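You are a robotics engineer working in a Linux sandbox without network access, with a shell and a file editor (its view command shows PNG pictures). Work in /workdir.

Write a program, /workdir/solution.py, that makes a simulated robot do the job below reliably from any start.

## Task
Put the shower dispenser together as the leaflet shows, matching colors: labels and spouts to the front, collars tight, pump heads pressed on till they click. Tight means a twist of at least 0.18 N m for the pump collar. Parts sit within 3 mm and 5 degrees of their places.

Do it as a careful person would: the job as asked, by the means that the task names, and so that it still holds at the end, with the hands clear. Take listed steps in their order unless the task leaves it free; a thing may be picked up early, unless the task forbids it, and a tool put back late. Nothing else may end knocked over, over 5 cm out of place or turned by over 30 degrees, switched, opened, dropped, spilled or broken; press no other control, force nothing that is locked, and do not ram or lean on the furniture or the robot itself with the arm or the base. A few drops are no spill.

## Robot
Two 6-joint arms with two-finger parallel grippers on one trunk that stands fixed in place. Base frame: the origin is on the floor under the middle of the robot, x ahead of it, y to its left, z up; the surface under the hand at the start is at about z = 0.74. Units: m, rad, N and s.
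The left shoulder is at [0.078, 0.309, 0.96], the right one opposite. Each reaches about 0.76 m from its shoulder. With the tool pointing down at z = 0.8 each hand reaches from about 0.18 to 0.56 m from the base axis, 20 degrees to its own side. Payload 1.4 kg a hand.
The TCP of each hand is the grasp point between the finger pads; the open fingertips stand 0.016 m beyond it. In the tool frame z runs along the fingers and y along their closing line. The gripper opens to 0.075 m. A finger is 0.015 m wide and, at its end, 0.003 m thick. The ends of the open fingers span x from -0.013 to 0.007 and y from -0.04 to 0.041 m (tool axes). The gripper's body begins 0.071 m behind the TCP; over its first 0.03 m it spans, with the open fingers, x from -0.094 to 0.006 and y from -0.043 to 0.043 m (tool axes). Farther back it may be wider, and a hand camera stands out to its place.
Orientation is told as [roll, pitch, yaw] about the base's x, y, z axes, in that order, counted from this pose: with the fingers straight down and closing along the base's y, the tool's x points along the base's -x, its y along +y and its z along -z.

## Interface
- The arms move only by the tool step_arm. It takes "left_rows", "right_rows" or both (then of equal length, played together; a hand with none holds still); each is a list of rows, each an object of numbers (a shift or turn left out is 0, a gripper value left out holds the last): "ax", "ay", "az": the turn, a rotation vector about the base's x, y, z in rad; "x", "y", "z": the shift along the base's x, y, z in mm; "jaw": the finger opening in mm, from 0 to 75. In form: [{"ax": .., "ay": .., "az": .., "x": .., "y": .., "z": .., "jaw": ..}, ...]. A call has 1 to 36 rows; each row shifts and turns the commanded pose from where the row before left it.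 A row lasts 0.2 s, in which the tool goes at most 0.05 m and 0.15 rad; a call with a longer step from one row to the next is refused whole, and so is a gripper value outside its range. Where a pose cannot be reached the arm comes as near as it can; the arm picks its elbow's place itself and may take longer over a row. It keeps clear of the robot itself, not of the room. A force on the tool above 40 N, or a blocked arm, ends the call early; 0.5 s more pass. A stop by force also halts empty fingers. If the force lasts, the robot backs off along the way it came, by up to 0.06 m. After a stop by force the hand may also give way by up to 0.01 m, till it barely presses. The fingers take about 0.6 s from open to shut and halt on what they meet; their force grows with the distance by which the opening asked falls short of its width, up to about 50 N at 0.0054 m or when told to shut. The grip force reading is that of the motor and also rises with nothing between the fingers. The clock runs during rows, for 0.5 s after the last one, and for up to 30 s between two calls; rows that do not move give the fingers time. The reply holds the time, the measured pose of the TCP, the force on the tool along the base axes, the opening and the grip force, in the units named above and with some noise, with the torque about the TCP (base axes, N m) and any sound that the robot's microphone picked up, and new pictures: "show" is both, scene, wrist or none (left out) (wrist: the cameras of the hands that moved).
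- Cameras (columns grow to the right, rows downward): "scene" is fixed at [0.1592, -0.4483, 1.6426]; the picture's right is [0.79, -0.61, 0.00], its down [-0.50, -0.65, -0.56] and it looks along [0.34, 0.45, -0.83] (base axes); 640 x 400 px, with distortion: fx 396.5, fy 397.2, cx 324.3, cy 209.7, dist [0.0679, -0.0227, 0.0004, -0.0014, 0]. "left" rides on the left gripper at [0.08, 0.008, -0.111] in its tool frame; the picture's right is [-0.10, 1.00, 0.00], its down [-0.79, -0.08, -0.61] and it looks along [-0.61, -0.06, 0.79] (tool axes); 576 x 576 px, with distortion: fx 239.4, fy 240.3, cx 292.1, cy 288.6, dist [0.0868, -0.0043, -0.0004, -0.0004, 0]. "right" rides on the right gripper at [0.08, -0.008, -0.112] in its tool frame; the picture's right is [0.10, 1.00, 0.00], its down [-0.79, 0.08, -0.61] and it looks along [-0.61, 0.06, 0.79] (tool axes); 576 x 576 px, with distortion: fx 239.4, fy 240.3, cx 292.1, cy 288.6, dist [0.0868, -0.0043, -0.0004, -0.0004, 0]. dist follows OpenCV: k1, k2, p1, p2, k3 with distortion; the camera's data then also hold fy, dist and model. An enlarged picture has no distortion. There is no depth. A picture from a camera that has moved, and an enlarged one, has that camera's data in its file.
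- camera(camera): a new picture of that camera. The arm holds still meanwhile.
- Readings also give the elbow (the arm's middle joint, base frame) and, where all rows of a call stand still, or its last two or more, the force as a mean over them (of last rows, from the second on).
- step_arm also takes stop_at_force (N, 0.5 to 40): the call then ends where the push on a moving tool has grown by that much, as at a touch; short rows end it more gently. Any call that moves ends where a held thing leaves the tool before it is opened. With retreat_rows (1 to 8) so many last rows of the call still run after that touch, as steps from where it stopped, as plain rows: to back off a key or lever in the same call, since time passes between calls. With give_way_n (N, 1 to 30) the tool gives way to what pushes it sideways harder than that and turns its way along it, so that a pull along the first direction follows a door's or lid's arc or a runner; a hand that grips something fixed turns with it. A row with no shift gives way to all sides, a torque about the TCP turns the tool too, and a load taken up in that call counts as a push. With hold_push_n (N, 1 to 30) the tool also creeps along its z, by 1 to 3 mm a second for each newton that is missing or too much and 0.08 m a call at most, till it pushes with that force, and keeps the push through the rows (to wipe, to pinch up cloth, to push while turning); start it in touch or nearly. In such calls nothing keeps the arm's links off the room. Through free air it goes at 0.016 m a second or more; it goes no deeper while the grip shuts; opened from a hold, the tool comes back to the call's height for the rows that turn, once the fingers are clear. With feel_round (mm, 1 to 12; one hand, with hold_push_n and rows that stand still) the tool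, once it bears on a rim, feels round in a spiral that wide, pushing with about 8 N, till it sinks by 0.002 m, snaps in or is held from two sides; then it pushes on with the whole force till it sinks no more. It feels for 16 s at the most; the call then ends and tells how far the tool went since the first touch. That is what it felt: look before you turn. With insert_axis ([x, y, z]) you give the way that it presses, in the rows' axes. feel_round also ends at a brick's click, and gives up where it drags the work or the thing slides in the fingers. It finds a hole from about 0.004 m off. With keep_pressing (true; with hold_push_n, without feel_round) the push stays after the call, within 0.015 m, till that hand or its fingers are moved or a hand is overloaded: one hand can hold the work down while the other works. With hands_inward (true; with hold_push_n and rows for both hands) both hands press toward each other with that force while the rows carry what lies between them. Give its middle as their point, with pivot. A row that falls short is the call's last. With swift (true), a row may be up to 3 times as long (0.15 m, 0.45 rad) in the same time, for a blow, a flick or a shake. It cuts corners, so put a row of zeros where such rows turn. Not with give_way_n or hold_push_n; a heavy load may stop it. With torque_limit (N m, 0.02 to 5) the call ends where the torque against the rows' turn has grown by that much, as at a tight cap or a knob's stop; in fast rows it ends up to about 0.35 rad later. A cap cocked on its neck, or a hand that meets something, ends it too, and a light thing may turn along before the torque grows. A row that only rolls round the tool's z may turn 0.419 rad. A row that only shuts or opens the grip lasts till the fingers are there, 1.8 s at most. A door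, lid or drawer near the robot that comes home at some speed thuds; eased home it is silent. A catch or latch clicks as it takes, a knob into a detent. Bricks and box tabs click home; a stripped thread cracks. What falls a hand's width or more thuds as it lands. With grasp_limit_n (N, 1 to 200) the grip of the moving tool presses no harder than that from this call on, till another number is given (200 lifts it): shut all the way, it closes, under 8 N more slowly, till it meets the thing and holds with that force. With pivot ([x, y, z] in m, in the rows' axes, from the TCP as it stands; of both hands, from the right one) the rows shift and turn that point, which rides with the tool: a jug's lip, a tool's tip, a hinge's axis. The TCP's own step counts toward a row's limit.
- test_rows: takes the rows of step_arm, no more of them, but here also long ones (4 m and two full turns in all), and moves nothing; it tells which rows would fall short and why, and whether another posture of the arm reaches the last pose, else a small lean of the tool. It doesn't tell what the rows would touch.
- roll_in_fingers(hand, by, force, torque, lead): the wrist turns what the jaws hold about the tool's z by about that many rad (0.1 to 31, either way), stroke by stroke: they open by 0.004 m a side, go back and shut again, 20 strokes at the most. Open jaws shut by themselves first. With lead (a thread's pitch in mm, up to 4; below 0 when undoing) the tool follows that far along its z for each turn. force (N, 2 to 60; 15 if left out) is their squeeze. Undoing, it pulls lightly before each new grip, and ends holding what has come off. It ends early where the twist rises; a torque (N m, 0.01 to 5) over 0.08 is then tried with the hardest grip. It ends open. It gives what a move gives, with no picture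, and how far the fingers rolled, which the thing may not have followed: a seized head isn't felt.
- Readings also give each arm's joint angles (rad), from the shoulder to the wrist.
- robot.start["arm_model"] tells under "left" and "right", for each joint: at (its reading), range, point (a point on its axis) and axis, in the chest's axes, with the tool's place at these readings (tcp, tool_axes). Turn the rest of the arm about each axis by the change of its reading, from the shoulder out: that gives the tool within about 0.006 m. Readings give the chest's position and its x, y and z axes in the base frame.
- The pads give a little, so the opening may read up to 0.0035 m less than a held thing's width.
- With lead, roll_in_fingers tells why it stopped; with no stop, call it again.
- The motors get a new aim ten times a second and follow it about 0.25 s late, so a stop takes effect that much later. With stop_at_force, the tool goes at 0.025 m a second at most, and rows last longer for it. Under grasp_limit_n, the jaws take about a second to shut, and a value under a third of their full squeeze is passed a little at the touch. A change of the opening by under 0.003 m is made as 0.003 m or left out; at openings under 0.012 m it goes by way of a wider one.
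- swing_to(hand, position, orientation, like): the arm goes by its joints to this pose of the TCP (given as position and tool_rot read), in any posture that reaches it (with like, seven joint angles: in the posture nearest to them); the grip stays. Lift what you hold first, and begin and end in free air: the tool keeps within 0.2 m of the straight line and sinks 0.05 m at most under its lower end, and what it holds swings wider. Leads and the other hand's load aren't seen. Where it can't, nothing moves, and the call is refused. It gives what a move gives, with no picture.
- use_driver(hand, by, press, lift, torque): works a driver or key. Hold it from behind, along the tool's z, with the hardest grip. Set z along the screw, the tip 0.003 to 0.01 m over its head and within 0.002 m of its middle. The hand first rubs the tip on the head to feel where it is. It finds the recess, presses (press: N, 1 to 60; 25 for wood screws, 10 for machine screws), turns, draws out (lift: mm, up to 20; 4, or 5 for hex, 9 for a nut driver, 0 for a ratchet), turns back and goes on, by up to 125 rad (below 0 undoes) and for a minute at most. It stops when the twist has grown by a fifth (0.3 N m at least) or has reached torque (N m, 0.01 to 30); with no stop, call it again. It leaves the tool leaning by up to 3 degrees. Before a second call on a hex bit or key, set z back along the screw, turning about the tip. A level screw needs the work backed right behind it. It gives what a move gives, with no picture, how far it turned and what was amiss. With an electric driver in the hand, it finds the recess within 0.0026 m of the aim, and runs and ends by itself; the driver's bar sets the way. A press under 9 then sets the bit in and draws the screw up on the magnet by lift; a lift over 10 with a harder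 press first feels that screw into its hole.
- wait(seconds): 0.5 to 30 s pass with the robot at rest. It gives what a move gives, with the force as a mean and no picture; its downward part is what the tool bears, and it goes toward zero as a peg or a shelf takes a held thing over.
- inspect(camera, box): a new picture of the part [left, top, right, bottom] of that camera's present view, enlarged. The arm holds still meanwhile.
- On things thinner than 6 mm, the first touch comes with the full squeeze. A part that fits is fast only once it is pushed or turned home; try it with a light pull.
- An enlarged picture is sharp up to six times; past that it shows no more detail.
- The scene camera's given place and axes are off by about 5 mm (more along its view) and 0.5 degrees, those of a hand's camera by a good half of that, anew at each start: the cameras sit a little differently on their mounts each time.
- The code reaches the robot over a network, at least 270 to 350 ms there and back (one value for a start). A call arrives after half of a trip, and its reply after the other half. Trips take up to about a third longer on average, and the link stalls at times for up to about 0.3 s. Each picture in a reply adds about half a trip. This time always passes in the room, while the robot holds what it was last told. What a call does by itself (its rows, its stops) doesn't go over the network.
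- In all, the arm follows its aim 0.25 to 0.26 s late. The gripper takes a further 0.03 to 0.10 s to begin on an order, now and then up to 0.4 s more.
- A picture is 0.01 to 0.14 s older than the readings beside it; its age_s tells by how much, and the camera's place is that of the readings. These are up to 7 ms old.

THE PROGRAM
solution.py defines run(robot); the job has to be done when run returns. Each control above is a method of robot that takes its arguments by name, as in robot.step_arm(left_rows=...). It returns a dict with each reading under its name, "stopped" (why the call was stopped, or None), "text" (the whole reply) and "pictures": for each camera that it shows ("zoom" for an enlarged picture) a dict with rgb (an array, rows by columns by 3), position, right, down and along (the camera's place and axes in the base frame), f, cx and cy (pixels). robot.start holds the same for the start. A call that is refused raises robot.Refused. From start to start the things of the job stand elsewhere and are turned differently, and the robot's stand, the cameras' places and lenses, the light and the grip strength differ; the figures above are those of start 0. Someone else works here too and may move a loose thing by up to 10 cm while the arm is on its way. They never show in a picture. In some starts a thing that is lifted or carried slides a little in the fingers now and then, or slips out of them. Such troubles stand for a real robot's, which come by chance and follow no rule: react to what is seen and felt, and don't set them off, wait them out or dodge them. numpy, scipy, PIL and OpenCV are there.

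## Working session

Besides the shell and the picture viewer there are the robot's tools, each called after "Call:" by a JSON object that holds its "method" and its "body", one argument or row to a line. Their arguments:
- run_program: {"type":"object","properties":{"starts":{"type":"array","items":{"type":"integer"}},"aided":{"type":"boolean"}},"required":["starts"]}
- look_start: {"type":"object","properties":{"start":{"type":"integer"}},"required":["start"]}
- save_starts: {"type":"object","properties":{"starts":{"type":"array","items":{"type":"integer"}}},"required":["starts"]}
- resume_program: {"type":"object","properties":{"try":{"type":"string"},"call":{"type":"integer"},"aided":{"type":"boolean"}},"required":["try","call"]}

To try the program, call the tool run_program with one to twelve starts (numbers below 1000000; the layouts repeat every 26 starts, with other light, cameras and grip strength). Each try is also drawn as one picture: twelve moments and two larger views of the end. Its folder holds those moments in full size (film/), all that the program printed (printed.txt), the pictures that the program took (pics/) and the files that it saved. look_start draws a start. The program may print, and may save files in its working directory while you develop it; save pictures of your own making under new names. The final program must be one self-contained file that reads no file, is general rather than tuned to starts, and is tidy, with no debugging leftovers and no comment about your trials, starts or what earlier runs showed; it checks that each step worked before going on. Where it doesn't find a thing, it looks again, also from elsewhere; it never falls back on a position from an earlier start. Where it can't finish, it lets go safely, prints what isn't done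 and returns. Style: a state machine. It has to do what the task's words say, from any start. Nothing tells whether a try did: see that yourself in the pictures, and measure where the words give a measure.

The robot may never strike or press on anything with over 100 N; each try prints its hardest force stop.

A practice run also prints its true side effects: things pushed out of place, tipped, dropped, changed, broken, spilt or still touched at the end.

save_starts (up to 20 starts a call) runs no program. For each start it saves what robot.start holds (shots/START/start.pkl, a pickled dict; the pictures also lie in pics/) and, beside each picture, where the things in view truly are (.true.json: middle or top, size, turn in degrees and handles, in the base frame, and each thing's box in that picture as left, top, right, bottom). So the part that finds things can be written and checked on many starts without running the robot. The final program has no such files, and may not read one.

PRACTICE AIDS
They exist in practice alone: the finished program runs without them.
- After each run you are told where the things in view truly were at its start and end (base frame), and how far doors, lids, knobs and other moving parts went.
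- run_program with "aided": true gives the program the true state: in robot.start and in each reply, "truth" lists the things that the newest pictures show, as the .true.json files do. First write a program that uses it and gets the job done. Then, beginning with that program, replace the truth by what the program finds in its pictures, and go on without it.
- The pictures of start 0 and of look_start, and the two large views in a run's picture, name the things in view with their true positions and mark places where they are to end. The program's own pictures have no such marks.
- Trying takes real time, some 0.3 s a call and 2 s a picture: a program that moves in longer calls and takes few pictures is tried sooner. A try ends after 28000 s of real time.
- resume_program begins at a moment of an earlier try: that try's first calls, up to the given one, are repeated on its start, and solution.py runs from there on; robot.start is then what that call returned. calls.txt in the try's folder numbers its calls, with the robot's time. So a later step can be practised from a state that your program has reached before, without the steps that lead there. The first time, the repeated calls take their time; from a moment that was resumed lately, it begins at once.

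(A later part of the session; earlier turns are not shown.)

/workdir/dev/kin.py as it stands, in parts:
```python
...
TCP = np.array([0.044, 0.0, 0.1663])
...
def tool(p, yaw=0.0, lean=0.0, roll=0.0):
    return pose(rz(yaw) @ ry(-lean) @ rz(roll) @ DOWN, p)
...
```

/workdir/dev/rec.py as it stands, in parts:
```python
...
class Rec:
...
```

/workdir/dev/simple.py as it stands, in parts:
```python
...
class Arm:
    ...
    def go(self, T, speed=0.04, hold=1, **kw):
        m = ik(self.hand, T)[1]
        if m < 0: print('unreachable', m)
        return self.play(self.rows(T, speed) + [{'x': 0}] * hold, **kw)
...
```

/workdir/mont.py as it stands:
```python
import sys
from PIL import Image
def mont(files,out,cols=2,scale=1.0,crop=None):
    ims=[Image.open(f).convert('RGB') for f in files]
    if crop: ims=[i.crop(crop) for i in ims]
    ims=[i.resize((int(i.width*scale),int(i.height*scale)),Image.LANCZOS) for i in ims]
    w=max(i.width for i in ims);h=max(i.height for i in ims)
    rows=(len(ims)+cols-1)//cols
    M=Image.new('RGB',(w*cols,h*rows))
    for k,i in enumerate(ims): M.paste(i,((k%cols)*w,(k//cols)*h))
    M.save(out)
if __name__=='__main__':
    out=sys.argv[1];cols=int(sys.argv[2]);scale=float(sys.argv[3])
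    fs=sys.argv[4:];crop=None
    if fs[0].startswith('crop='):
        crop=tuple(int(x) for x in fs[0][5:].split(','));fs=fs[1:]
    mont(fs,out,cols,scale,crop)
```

```bash
cd /workdir; cat $(ls -d runs/* | tail -1)/printed.txt
```

```text
[-3.4  -2.8  -1.4  -0.38  0.85  0.19] [-0.2  -0.17  0.32  0.71  0.36  0.29]
[ 1.8  -4.5  -1.   -0.31  0.67 -0.88] [-0.67  0.59 -0.71  0.85 -0.15 -0.16]
zero rows
[ 1.7  -4.5  -1.   -0.31  0.67 -0.88] [-0.66  0.57 -0.69  0.85 -0.15 -0.16]
[ 1.6  -4.5  -1.1  -0.31  0.67 -0.88] [-0.65  0.56 -0.65  0.82 -0.16 -0.17]
[ 1.6  -4.5  -1.1  -0.31  0.67 -0.88] [-0.65  0.56 -0.65  0.82 -0.16 -0.17]
0 1 [ 0.8  -4.3  -1.   -0.26  0.57 -0.88] [-0.57  0.32 -0.37  0.66 -0.2  -0.24] [3.2, 0.6, -0.4]
0 1 [-0.2  -4.2  -1.1  -0.26  0.57 -0.88] [-0.49  0.13 -0.14  0.62 -0.25 -0.3 ] [0.8, 0.8, 1.7]
0 1 [-0.6  -4.   -0.6  -0.21  0.46 -0.88] [-0.43 -0.04 -0.03  0.56 -0.27 -0.35] [1.1, 0.3, -0.1]
0 1 [-1.6  -4.   -0.6  -0.21  0.46 -0.88] [-0.37 -0.24  0.19  0.54 -0.31 -0.4 ] [-0.4, 0.4, 0.8]
0 1 [-2.1  -3.7  -0.6  -0.12  0.25 -0.76] [-0.31 -0.49  0.56  0.2  -0.27 -0.36] [0.3, 0.8, 0.1]
0 1 [-3.1  -3.7  -0.6  -0.12  0.25 -0.76] [-0.25 -0.69  0.78  0.17 -0.3  -0.41] [-1.5, -0.1, 0.9]
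0 1 [-3.9  -3.9  -0.7  -0.16  0.36 -0.76] [-0.23 -0.77  0.85  0.3  -0.32 -0.43] [-1.6, -0.7, -1.3]
0 1 [-4.6  -4.3  -1.4  -0.3   0.42 -0.77] [-0.2  -0.83  1.03  0.29 -0.42 -0.4 ] [-1.6, -0.7, -1.1]
0 -1 [-3.5  -4.3  -1.3  -0.3   0.42 -0.77] [-0.27 -0.62  0.77  0.34 -0.39 -0.34] [-1.4, -0.7, 0.4]
0 -1 [-2.7  -3.6  -1.6  -0.3   0.42 -0.66] [-0.23 -0.39  0.59  0.29 -0.34 -0.28] [-0.6, -0.8, -0.5]
0 -1 [-1.8  -3.4  -1.6  -0.3   0.42 -0.66] [-0.25 -0.19  0.38  0.31 -0.33 -0.26] [0.4, -0.3, 1.0]
0 -1 [-0.8  -3.4  -1.6  -0.3   0.42 -0.66] [-0.32  0.01  0.16  0.33 -0.29 -0.21] [1.7, 1.5, 0.7]
0 -1 [-0.3  -2.5  -1.7  -0.3   0.42 -0.6 ] [-0.22  0.18 -0.01  0.32 -0.32 -0.25] [0.6, 0.3, 0.3]
0 -1 [ 0.2  -2.8  -2.   -0.32  0.47 -0.6 ] [-0.3   0.31 -0.11  0.35 -0.27 -0.18] [3.2, 0.7, 0.8]
0 -1 [ 0.8  -2.9  -2.5  -0.32  0.47 -0.6 ] [-0.35  0.44 -0.13  0.25 -0.24 -0.14] [1.4, 0.5, 0.6]
0 -1 [ 1.7  -2.8  -2.5  -0.35  0.53 -0.49] [-0.41  0.67 -0.41  0.35 -0.14  0.01] [2.5, 0.3, 0.4]
0 -1 [ 1.8  -2.7  -2.8  -0.37  0.58 -0.49] [-0.4   0.76 -0.45  0.37 -0.15  0.  ] [3.1, 1.7, 0.5]
0 -1 [ 1.6  -2.7  -2.9  -0.29  0.62 -0.31] [-0.47  0.73 -0.39  0.35  0.07  0.15] [4.8, 1.5, 1.5]
0 -1 [ 1.1  -2.8  -3.2  -0.37  0.58 -0.37] [-0.4   0.63 -0.21  0.26 -0.09  0.09] [4.2, 1.1, 0.8]
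0 -1 [ 1.9  -2.5  -3.3  -0.37  0.58 -0.26] [-0.42  0.81 -0.39  0.25 -0.01  0.21] [2.8, 1.1, 1.1]
0 1 [ 0.9  -2.3  -3.4  -0.37  0.58 -0.26] [-0.32  0.64 -0.17  0.22 -0.07  0.13] [2.5, -0.5, 1.1]
0 1 [-0.1  -2.4  -3.4  -0.37  0.58 -0.26] [-0.27  0.43  0.05  0.2  -0.09  0.09] [1.7, 0.3, 0.2]
0 1 [-1.1  -2.4  -3.4  -0.37  0.58 -0.26] [-0.21  0.23  0.26  0.18 -0.13  0.03] [1.8, 1.0, 0.0]
0 1 [-2.   -2.5  -3.4  -0.37  0.58 -0.26] [-0.16  0.04  0.47  0.17 -0.16 -0.  ] [0.6, 0.7, 0.3]
1 1 [-2.1  -3.1  -3.3  -0.37  0.58 -0.26] [-0.25 -0.03  0.52  0.19 -0.11  0.07] [0.6, -0.3, -0.2]
1 1 [-2.4  -3.3  -3.1  -0.37  0.58 -0.14] [-0.28 -0.11  0.56  0.23 -0.02  0.19] [0.3, 0.3, -0.1]
1 1 [-2.6  -3.9  -3.   -0.33  0.6  -0.05] [-0.41 -0.2   0.64  0.25  0.14  0.33] [-0.4, -1.0, -1.1]
1 1 [-3.   -4.3  -3.2  -0.37  0.58  0.03] [-0.43 -0.31  0.8   0.2   0.16  0.45] [-1.3, -1.2, -0.6]
1 1 [-3.6  -3.6  -3.2  -0.37  0.58  0.14] [-0.3  -0.37  0.87  0.19  0.15  0.43] [-1.3, -2.2, -0.1]
1 1 [-3.6  -3.6  -2.8  -0.26  0.56  0.32] [-0.38 -0.43  0.85  0.21  0.38  0.59] [-1.0, -1.5, -0.2]
1 1 [-3.8  -3.6  -2.9  -0.18  0.6   0.39] [-0.42 -0.46  0.91  0.19  0.52  0.62] [-2.0, -1.1, -0.1]
1 1 [-4.4  -3.4  -2.7  -0.11  0.57  0.42] [-0.37 -0.61  1.06  0.14  0.55  0.58] [-3.8, -2.0, -1.2]
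1 -1 [-4.3  -2.4  -2.6  -0.11  0.57  0.42] [-0.22 -0.51  0.92  0.17  0.47  0.46] [-2.2, -1.4, -1.5]
1 -1 [-4.2  -1.8  -2.5  -0.07  0.59  0.34] [-0.14 -0.45  0.83  0.2   0.41  0.3 ] [-0.4, 0.1, 0.4]
1 -1 [-4.1  -0.8  -2.5  -0.09  0.52  0.31] [ 0.04 -0.39  0.79  0.12  0.26  0.15] [-1.6, -0.8, -1.0]
1 -1 [-3.5  -0.5  -2.7  -0.09  0.52  0.19] [ 0.06 -0.24  0.67  0.08  0.18  0.04] [-2.0, -0.4, -0.7]
1 -1 [-3.3   0.   -2.7  -0.09  0.52  0.14] [ 0.14 -0.16  0.59  0.08  0.1  -0.07] [-0.3, 0.5, 0.0]
1 -1 [-3.3   0.8  -2.3  -0.09  0.52  0.14] [ 0.27 -0.11  0.44  0.18  0.03 -0.17] [-0.8, 0.0, 0.3]
1 -1 [-2.8   0.9  -2.2  -0.09  0.52 -0.04] [ 0.28 -0.01  0.31  0.2  -0.08 -0.33] [0.8, 0.7, 0.2]
1 -1 [-2.3   0.9  -2.3  -0.09  0.52 -0.21] [ 0.27  0.09  0.23  0.18 -0.18 -0.46] [1.0, 0.8, 0.1]
1 -1 [-2.1   1.3  -2.3  -0.09  0.52 -0.21] [ 0.33  0.16  0.15  0.19 -0.21 -0.51] [1.2, 0.9, -0.4]
1 -1 [-1.7   0.9  -2.7  -0.17  0.48 -0.27] [ 0.29  0.22  0.18  0.09 -0.3  -0.48] [1.1, 1.3, 0.4]
1 -1 [-1.    0.6  -2.5  -0.21  0.46 -0.42] [ 0.25  0.32  0.03  0.14 -0.4  -0.54] [1.4, 1.8, -0.1]
1 -1 [-0.7   0.9  -2.6  -0.3   0.42 -0.37] [ 0.32  0.41 -0.04  0.12 -0.49 -0.5 ] [0.3, 2.3, 0.2]
1 1 [-0.7  -0.1  -2.7  -0.3   0.42 -0.49] [ 0.17  0.33  0.06  0.09 -0.47 -0.47] [0.7, 0.4, 0.2]
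1 1 [-0.8  -0.9  -2.7  -0.3   0.42 -0.37] [ 0.03  0.25  0.15  0.1  -0.33 -0.26] [0.6, 1.0, 0.3]
1 1 [-0.7  -1.6  -2.6  -0.3   0.42 -0.37] [-0.09  0.21  0.17  0.12 -0.26 -0.16] [-0.2, -0.3, -0.5]
1 1 [-1.3  -1.9  -2.4  -0.26  0.44 -0.22] [-0.15  0.06  0.28  0.16 -0.1  -0.02] [-0.5, 0.1, -0.1]
2 1 [-1.2  -2.   -3.4  -0.26  0.44 -0.22] [-0.17  0.11  0.46 -0.06 -0.09 -0.  ] [0.2, -0.5, 0.2]
2 1 [-1.2  -2.   -4.3  -0.26  0.44 -0.22] [-0.17  0.14  0.63 -0.27 -0.09 -0.  ] [0.7, -0.5, -0.7]
2 1 [-1.2  -1.9  -5.2  -0.26  0.44 -0.22] [-0.15  0.18  0.8  -0.47 -0.1  -0.02] [-1.2, -0.3, -1.1]
2 1 [-0.9  -1.9  -5.5  -0.25  0.32 -0.26] [-0.15  0.15  0.94 -0.71 -0.16 -0.03] [-0.4, -0.3, -1.9]
2 1 [-0.2  -1.8  -5.7  -0.2   0.21 -0.26] [-0.18  0.22  0.97 -0.91 -0.13 -0.  ] [0.6, -0.3, -1.3]
2 1 [ 0.6  -1.2  -5.1  -0.13  0.06 -0.26] [-0.14  0.26  0.84 -1.01 -0.15 -0.04] [-1.1, -0.6, -2.0]
2 1 [ 0.3  -1.6  -6.   -0.18  0.16 -0.26] [-0.18  0.29  0.98 -1.05 -0.13 -0.  ] [-0.1, -0.2, -1.7]
2 1 [ 0.   -1.7  -6.7  -0.2   0.21 -0.26] [-0.17  0.28  1.12 -1.13 -0.13 -0.01] [-0.9, 0.0, -2.0]
2 -1 [ 0.   -1.7  -5.6  -0.2   0.21 -0.26] [-0.17  0.25  0.9  -0.88 -0.13 -0.01] [-0.3, -0.5, -1.6]
2 -1 [ 0.1  -1.8  -4.7  -0.2   0.21 -0.26] [-0.2   0.24  0.71 -0.68 -0.12  0.01] [0.6, 0.0, 0.1]
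2 -1 [ 0.1  -1.7  -3.7  -0.2   0.21 -0.26] [-0.18  0.21  0.51 -0.45 -0.13 -0.  ] [0.5, 0.8, -0.4]
2 -1 [ 0.1  -1.7  -2.7  -0.2   0.21 -0.26] [-0.18  0.18  0.31 -0.22 -0.13 -0.  ] [0.6, 0.8, 0.9]
2 -1 [ 0.1  -1.7  -1.7  -0.2   0.21 -0.26] [-0.18  0.15  0.12  0.01 -0.13 -0.  ] [1.7, 0.4, 0.4]
2 -1 [ 0.1  -1.6  -0.9  -0.2   0.21 -0.26] [-0.17  0.13 -0.05  0.19 -0.14 -0.01] [2.3, 0.9, 1.1]
2 -1 [-0.2  -1.9  -0.6  -0.2   0.21 -0.26] [-0.19  0.04 -0.01  0.25 -0.12  0.01] [0.5, 1.0, 1.4]
2 -1 [-0.5  -1.7  -0.3  -0.2   0.21 -0.26] [-0.14 -0.02 -0.02  0.31 -0.15 -0.03] [1.4, 0.9, 1.8]
2 -1 [-0.2  -1.2   0.6  -0.18  0.16 -0.14] [-0.1   0.01 -0.23  0.45 -0.11  0.03] [3.3, 0.7, 0.7]
2 -1 [-0.2  -1.6   0.5  -0.18  0.16 -0.26] [-0.15 -0.02 -0.18  0.42 -0.15 -0.03] [1.4, 0.8, 1.2]
2 -1 [-0.1  -1.8   0.5  -0.18  0.16 -0.26] [-0.19 -0.02 -0.18  0.42 -0.13  0.  ] [1.6, 1.0, 0.6]
2 -1 [ 0.1  -1.1   1.8  -0.08 -0.05 -0.14] [-0.11 -0.15 -0.25  0.39 -0.09  0.03] [3.4, 0.1, 1.8]
2 1 [ 0.2  -1.4   0.7  -0.08 -0.05 -0.14] [-0.17 -0.11 -0.04  0.14 -0.06  0.07] [1.5, 0.4, 0.6]
2 1 [ 0.2  -1.4  -0.3  -0.08 -0.05 -0.26] [-0.15 -0.07  0.15 -0.09 -0.14 -0.04] [0.6, 0.2, 1.0]
2 1 [ 0.2  -1.5  -1.3  -0.08 -0.05 -0.26] [-0.16 -0.05  0.35 -0.32 -0.13 -0.02] [0.1, 0.2, 0.1]
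2 1 [ 0.2  -1.5  -2.2  -0.08 -0.05 -0.26] [-0.16 -0.01  0.53 -0.52 -0.13 -0.02] [0.9, 0.5, -0.7]
big
[0.03, 0, 0] [ 5.2  -0.5  -1.8   0.14 -0.07  0.16] [-0.49  0.98 -0.6  -0.48  0.46  0.48] [4.3, 0.8, 0.2]
  slow [ 3.   -1.1  -2.4   0.12  0.18  0.34] [-0.52  0.7  -0.25 -0.31  0.64  0.6 ] [4.5, 1.4, 0.6]
[-0.03, 0, 0] [-4.    0.4  -0.9   0.09  0.03 -0.13] [ 0.31 -0.74  1.   -0.28 -0.17 -0.41] [-5.1, -1.0, -2.9]
  slow [-2.9  -1.   -0.8  -0.08 -0.05 -0.49] [ 0.16 -0.65  0.88 -0.26 -0.45 -0.48] [-2.5, -0.9, -0.3]
[0, 0.03, 0] [ 1.5   0.8  -4.2  -0.2   0.21 -0.49] [ 0.17  0.72  0.07 -0.53 -0.46 -0.48] [2.3, 2.6, 0.7]
  slow [ 2.    2.5  -2.5  -0.15 -0.01 -0.52] [ 0.43  0.72 -0.22 -0.47 -0.66 -0.7 ] [3.0, 0.3, 0.1]
[0, -0.03, 0] [-2.7  -1.   -0.8   0.29 -0.06  0.37] [-0.17 -0.71  1.02 -0.46  0.51  0.31] [-1.5, -1.5, 0.3]
  slow [-2.1  -2.1  -1.4   0.35  0.03  0.44] [-0.45 -0.61  1.02 -0.5   0.78  0.53] [-2.9, -1.1, -1.3]
[0, 0, 0.03] [ 0.5  -1.    4.8   0.54 -0.39  0.5 ] [-0.46 -0.56 -0.26  0.29  0.85  0.58] [-0.2, -0.4, 1.4]
  slow [-0.5  -0.5   4.7   0.47 -0.23  0.44] [-0.3  -0.59 -0.28  0.5   0.71  0.4 ] [-1.2, 0.2, 0.2]
[0, 0, -0.03] [-0.8  -0.6  -7.9  -0.04  0.86  0.44] [-0.26  0.73  0.71 -0.61  0.63  0.41] [-0.3, -0.5, -0.7]
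  slow [-0.7  -0.3  -8.7   0.03  0.7   0.44] [-0.22  0.67  1.02 -1.04  0.62  0.38] [-0.3, 0.0, -2.6]
```

```bash
cd /workdir; cat >> dev/simple.py <<'EOF'
CAM = {'left': np.array([0.0795, 0.0077, -0.1115]), 'right': np.array([0.0795, -0.0077, -0.1115])}
def zoom_at(robot, cam, base, P, size):
    """enlarged picture round P, size metres across"""
    d = np.array(P) - base['position']; z = d @ base['along']
    x, y = d @ base['right'] / z, d @ base['down'] / z
    r2 = x*x + y*y; k = 1 + base['dist'][0]*r2 + base['dist'][1]*r2*r2
    u, v = base['cx'] + base['f']*x*k, base['cy'] + base['f']*y*k
    H, W = base['rgb'].shape[:2]
    h = max(base['f'] * size / z / 2, H / 12); w = h * W / H
    h=min(h,H/2);w=min(w,W/2)
    u = np.clip(u, w, W - w); v = np.clip(v, h, H - h)
    return robot.inspect(camera=cam, box=[int(u - w), int(v - h), int(u + w), int(v + h)])['pictures']['zoom']
def view(P, yaw, lean, ahead, up=0.0):
    """tool pose whose camera has P on the ray through the TCP, `ahead` beyond it; up>0 puts P toward the picture's top"""
    T = tool([0,0,0], yaw, lean)
    ray = np.array([-0.08, 0, 0.111]); ray /= np.linalg.norm(ray)
    T[:3, 3] = np.array(P) - T[:3, :3] @ (ray * ahead + np.array([0.81,0,0.58]) * up)
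    return T
EOF
cat > solution.py <<'EOF'
import sys,time;sys.path.insert(0,'/workdir/dev')
from simple import *
from rec import Rec
np.set_printoptions(precision=4,suppress=True,linewidth=200)
d=np.radians
def run(robot):
    t0=time.time()
    robot=Rec(robot)
    L,R=Arm(robot,'left'),Arm(robot,'right')
    sc=robot.start['pictures']['scene']
    def shot(A,T,targets):
        A.go(T,hold=2,show='wrist');b=A.r['pictures'][A.hand]
        for P,s in targets:
            robot.tag=(A.hand,P,s);zoom_at(robot,A.hand,b,P,s)
        robot.tag=None
    L.go(tool([0.2,0.5,1.0],0.8,d(20)))
    R.go(tool([0.2,-0.5,1.0],-0.8,d(20)))
    H=[0.443,-0.02,0.766];pump=[0.508,-0.23,0.83];ptop=[0.508,-0.23,0.88];col=[0.403,-0.275,0.757];yoke=[0.303,-0.275,0.763];tr=[0.258,0.011,0.755]
    ob=[0.538,0.134,0.812];tb=[0.38,0.159,0.812];oh=[0.281,0.225,0.759]
    robot.camera(camera='scene')
    for P,s in [(H,.2),(pump,.15),(col,.1),(yoke,.2),(tr,.2),(ob,.15),(tb,.15),(oh,.1)]: zoom_at(robot,'scene',sc,P,s)
    shot(R,tool([0.42,-0.1,0.92],d(20),d(8)),[(H,.26)])
    shot(R,tool([0.36,-0.08,0.86],d(20),d(25)),[(H,.26),([0.44,-0.02,0.766],.1)])
    shot(R,tool([0.36,-0.02,0.84],d(0),d(10)),[(H,.26),([0.44,-0.02,0.766],.1),([0.39,-0.1,0.756],.08)])
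    shot(R,tool([0.42,-0.23,0.87],d(0),d(54)),[(pump,.17),(ptop,.06),([0.508,-0.23,0.84],.06)])
    shot(R,tool([0.48,-0.23,0.95],d(0),d(15)),[(ptop,.06)])
    shot(R,tool([0.39,-0.275,0.80],d(0),d(0)),[(col,.05)])
    shot(R,tool([0.36,-0.275,0.80],d(0),d(30)),[(col,.05)])
    shot(R,tool([0.34,-0.275,0.88],d(0),d(-10)),[(yoke,.23),(yoke,.08)])
    R.go(tool([0.2,-0.5,1.0],-0.8,d(20)))
    shot(L,tool([0.3,0.22,0.97],d(-10),d(15)),[])
    shot(L,tool([0.29,0.16,0.87],d(-10),d(40)),[(tb,.17),([0.38,0.159,0.865],.06)])
    shot(L,tool([0.27,0.225,0.81],d(0),d(0)),[(oh,.08)])
    shot(L,tool([0.23,0.225,0.80],d(0),d(25)),[(oh,.08)])
    shot(L,tool([0.28,0.12,0.95],d(-30),d(0)),[(tr,.25)])
    shot(L,tool([0.30,0.01,0.88],d(-20),d(-10)),[(tr,.22),([0.258,0.011,0.755],.07),([0.247,0.1,0.755],.07)])
    shot(L,tool([0.30,0.01,0.96],d(-20),d(10)),[])
    shot(L,tool([0.38,0.16,0.94],d(-10),d(5)),[([0.38,0.159,0.875],.07)])
    print(time.time()-t0,robot.n)
EOF
```

```text
(no output)
```

Call:
{"method": "run_program", "body": {
  "starts": [7],
  "aided": true
}}

```text
start 7: the program ran to its end; ended at 67 s after 51 calls; force stops 0; side effects: none; picture: runs/006_start7/film.png
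truly, at the start (base frame, m): square shampoo bottle middle [0.38, 0.159, 0.812], turned -104.0 degrees; dip tube pump middle [0.508, -0.23, 0.831], turned -90.0 degrees; square conditioner bottle middle [0.542, 0.267, 0.812], turned 58.0 degrees; dip tube pump middle [0.508, -0.28, 0.831], turned -90.0 degrees; square body wash bottle middle [0.538, 0.134, 0.812], turned -4.0 degrees; dip tube pump middle [0.508, -0.33, 0.831], turned -90.0 degrees; bamboo neck yoke middle [0.303, -0.275, 0.763], turned -90.0 degrees; long drip trough middle [0.258, 0.011, 0.755], turned 97.0 degrees; pump collar middle [0.396, -0.217, 0.757], turned -135.0 degrees; teal pump head middle [0.282, 0.296, 0.759], turned -75.0 degrees; pump collar middle [0.403, -0.275, 0.757], turned -90.0 degrees; purple pump head middle [0.282, 0.151, 0.759], turned -110.0 degrees; pump collar middle [0.403, -0.34, 0.757], turned -90.0 degrees; orange pump head middle [0.281, 0.225, 0.759], turned -90.0 degrees; dispenser board middle [0.398, -0.02, 0.803], turned -90.0 degrees; bamboo dispenser holder middle [0.443, -0.02, 0.766], turned -90.0 degrees
truly, at the end (base frame, m): square shampoo bottle middle [0.38, 0.159, 0.812], turned -104.0 degrees; dip tube pump middle [0.508, -0.23, 0.831], turned -90.0 degrees; square conditioner bottle middle [0.542, 0.267, 0.812], turned 58.0 degrees; dip tube pump middle [0.508, -0.28, 0.831], turned -90.0 degrees; square body wash bottle middle [0.538, 0.134, 0.812], turned -4.0 degrees; dip tube pump middle [0.508, -0.33, 0.831], turned -90.0 degrees; bamboo neck yoke middle [0.303, -0.275, 0.763], turned -90.0 degrees; long drip trough middle [0.258, 0.011, 0.755], turned 97.0 degrees; pump collar middle [0.396, -0.217, 0.757], turned -135.0 degrees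; teal pump head middle [0.282, 0.296, 0.759], turned -75.0 degrees; purple pump head middle [0.282, 0.151, 0.759], turned -110.0 degrees; pump collar middle [0.403, -0.34, 0.757], turned -90.0 degrees; orange pump head middle [0.281, 0.225, 0.759], turned -90.0 degrees; bamboo dispenser holder middle [0.443, -0.02, 0.766], turned -90.0 degrees; dispenser board middle [0.398, -0.02, 0.803], turned -90.0 degrees; lavender guest soap middle [0.667, 0.33, 0.759], turned -86.0 degrees
302.8152348995209 51
```

```bash
cd /workdir; ls $(ls -d runs/* | tail -1)/pics/*.png | xargs -n1 basename | tr '\n' ' '
```

```text
000_left.png 000_right.png 000_scene.png 004_scene.png 005_zoom.png 006_zoom.png 007_zoom.png 008_zoom.png 009_zoom.png 010_zoom.png 011_zoom.png 012_zoom.png 013_right.png 015_zoom.png 016_right.png 017_zoom.png 018_zoom.png 019_right.png 021_zoom.png 022_zoom.png 023_zoom.png 024_right.png 025_zoom.png 026_zoom.png 028_zoom.png 029_right.png 030_zoom.png 031_right.png 033_zoom.png 034_right.png 035_zoom.png 036_right.png 038_zoom.png 039_zoom.png 041_left.png 043_left.png 044_zoom.png 045_zoom.png 046_left.png 048_zoom.png 049_left.png 050_zoom.png 051_left.png 053_zoom.png 054_left.png 055_zoom.png 056_zoom.png 057_zoom.png 058_left.png 060_left.png 061_zoom.png 
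```

```bash
cd /workdir; P=runs/006_start7/pics; python3 mont.py v/a.png 3 1 $P/{013_right,015_zoom,017_zoom,018_zoom,021_zoom,023_zoom}.png;  python3 mont.py v/b.png 3 1 $P/{024_right,025_zoom,026_zoom,028_zoom,030_zoom,033_zoom,035_zoom,038_zoom,039_zoom}.png; python3 mont.py v/c.png 3 1 $P/{044_zoom,045_zoom,048_zoom,050_zoom,053_zoom,055_zoom,056_zoom,057_zoom,061_zoom}.png
```

```text
(no output)
```

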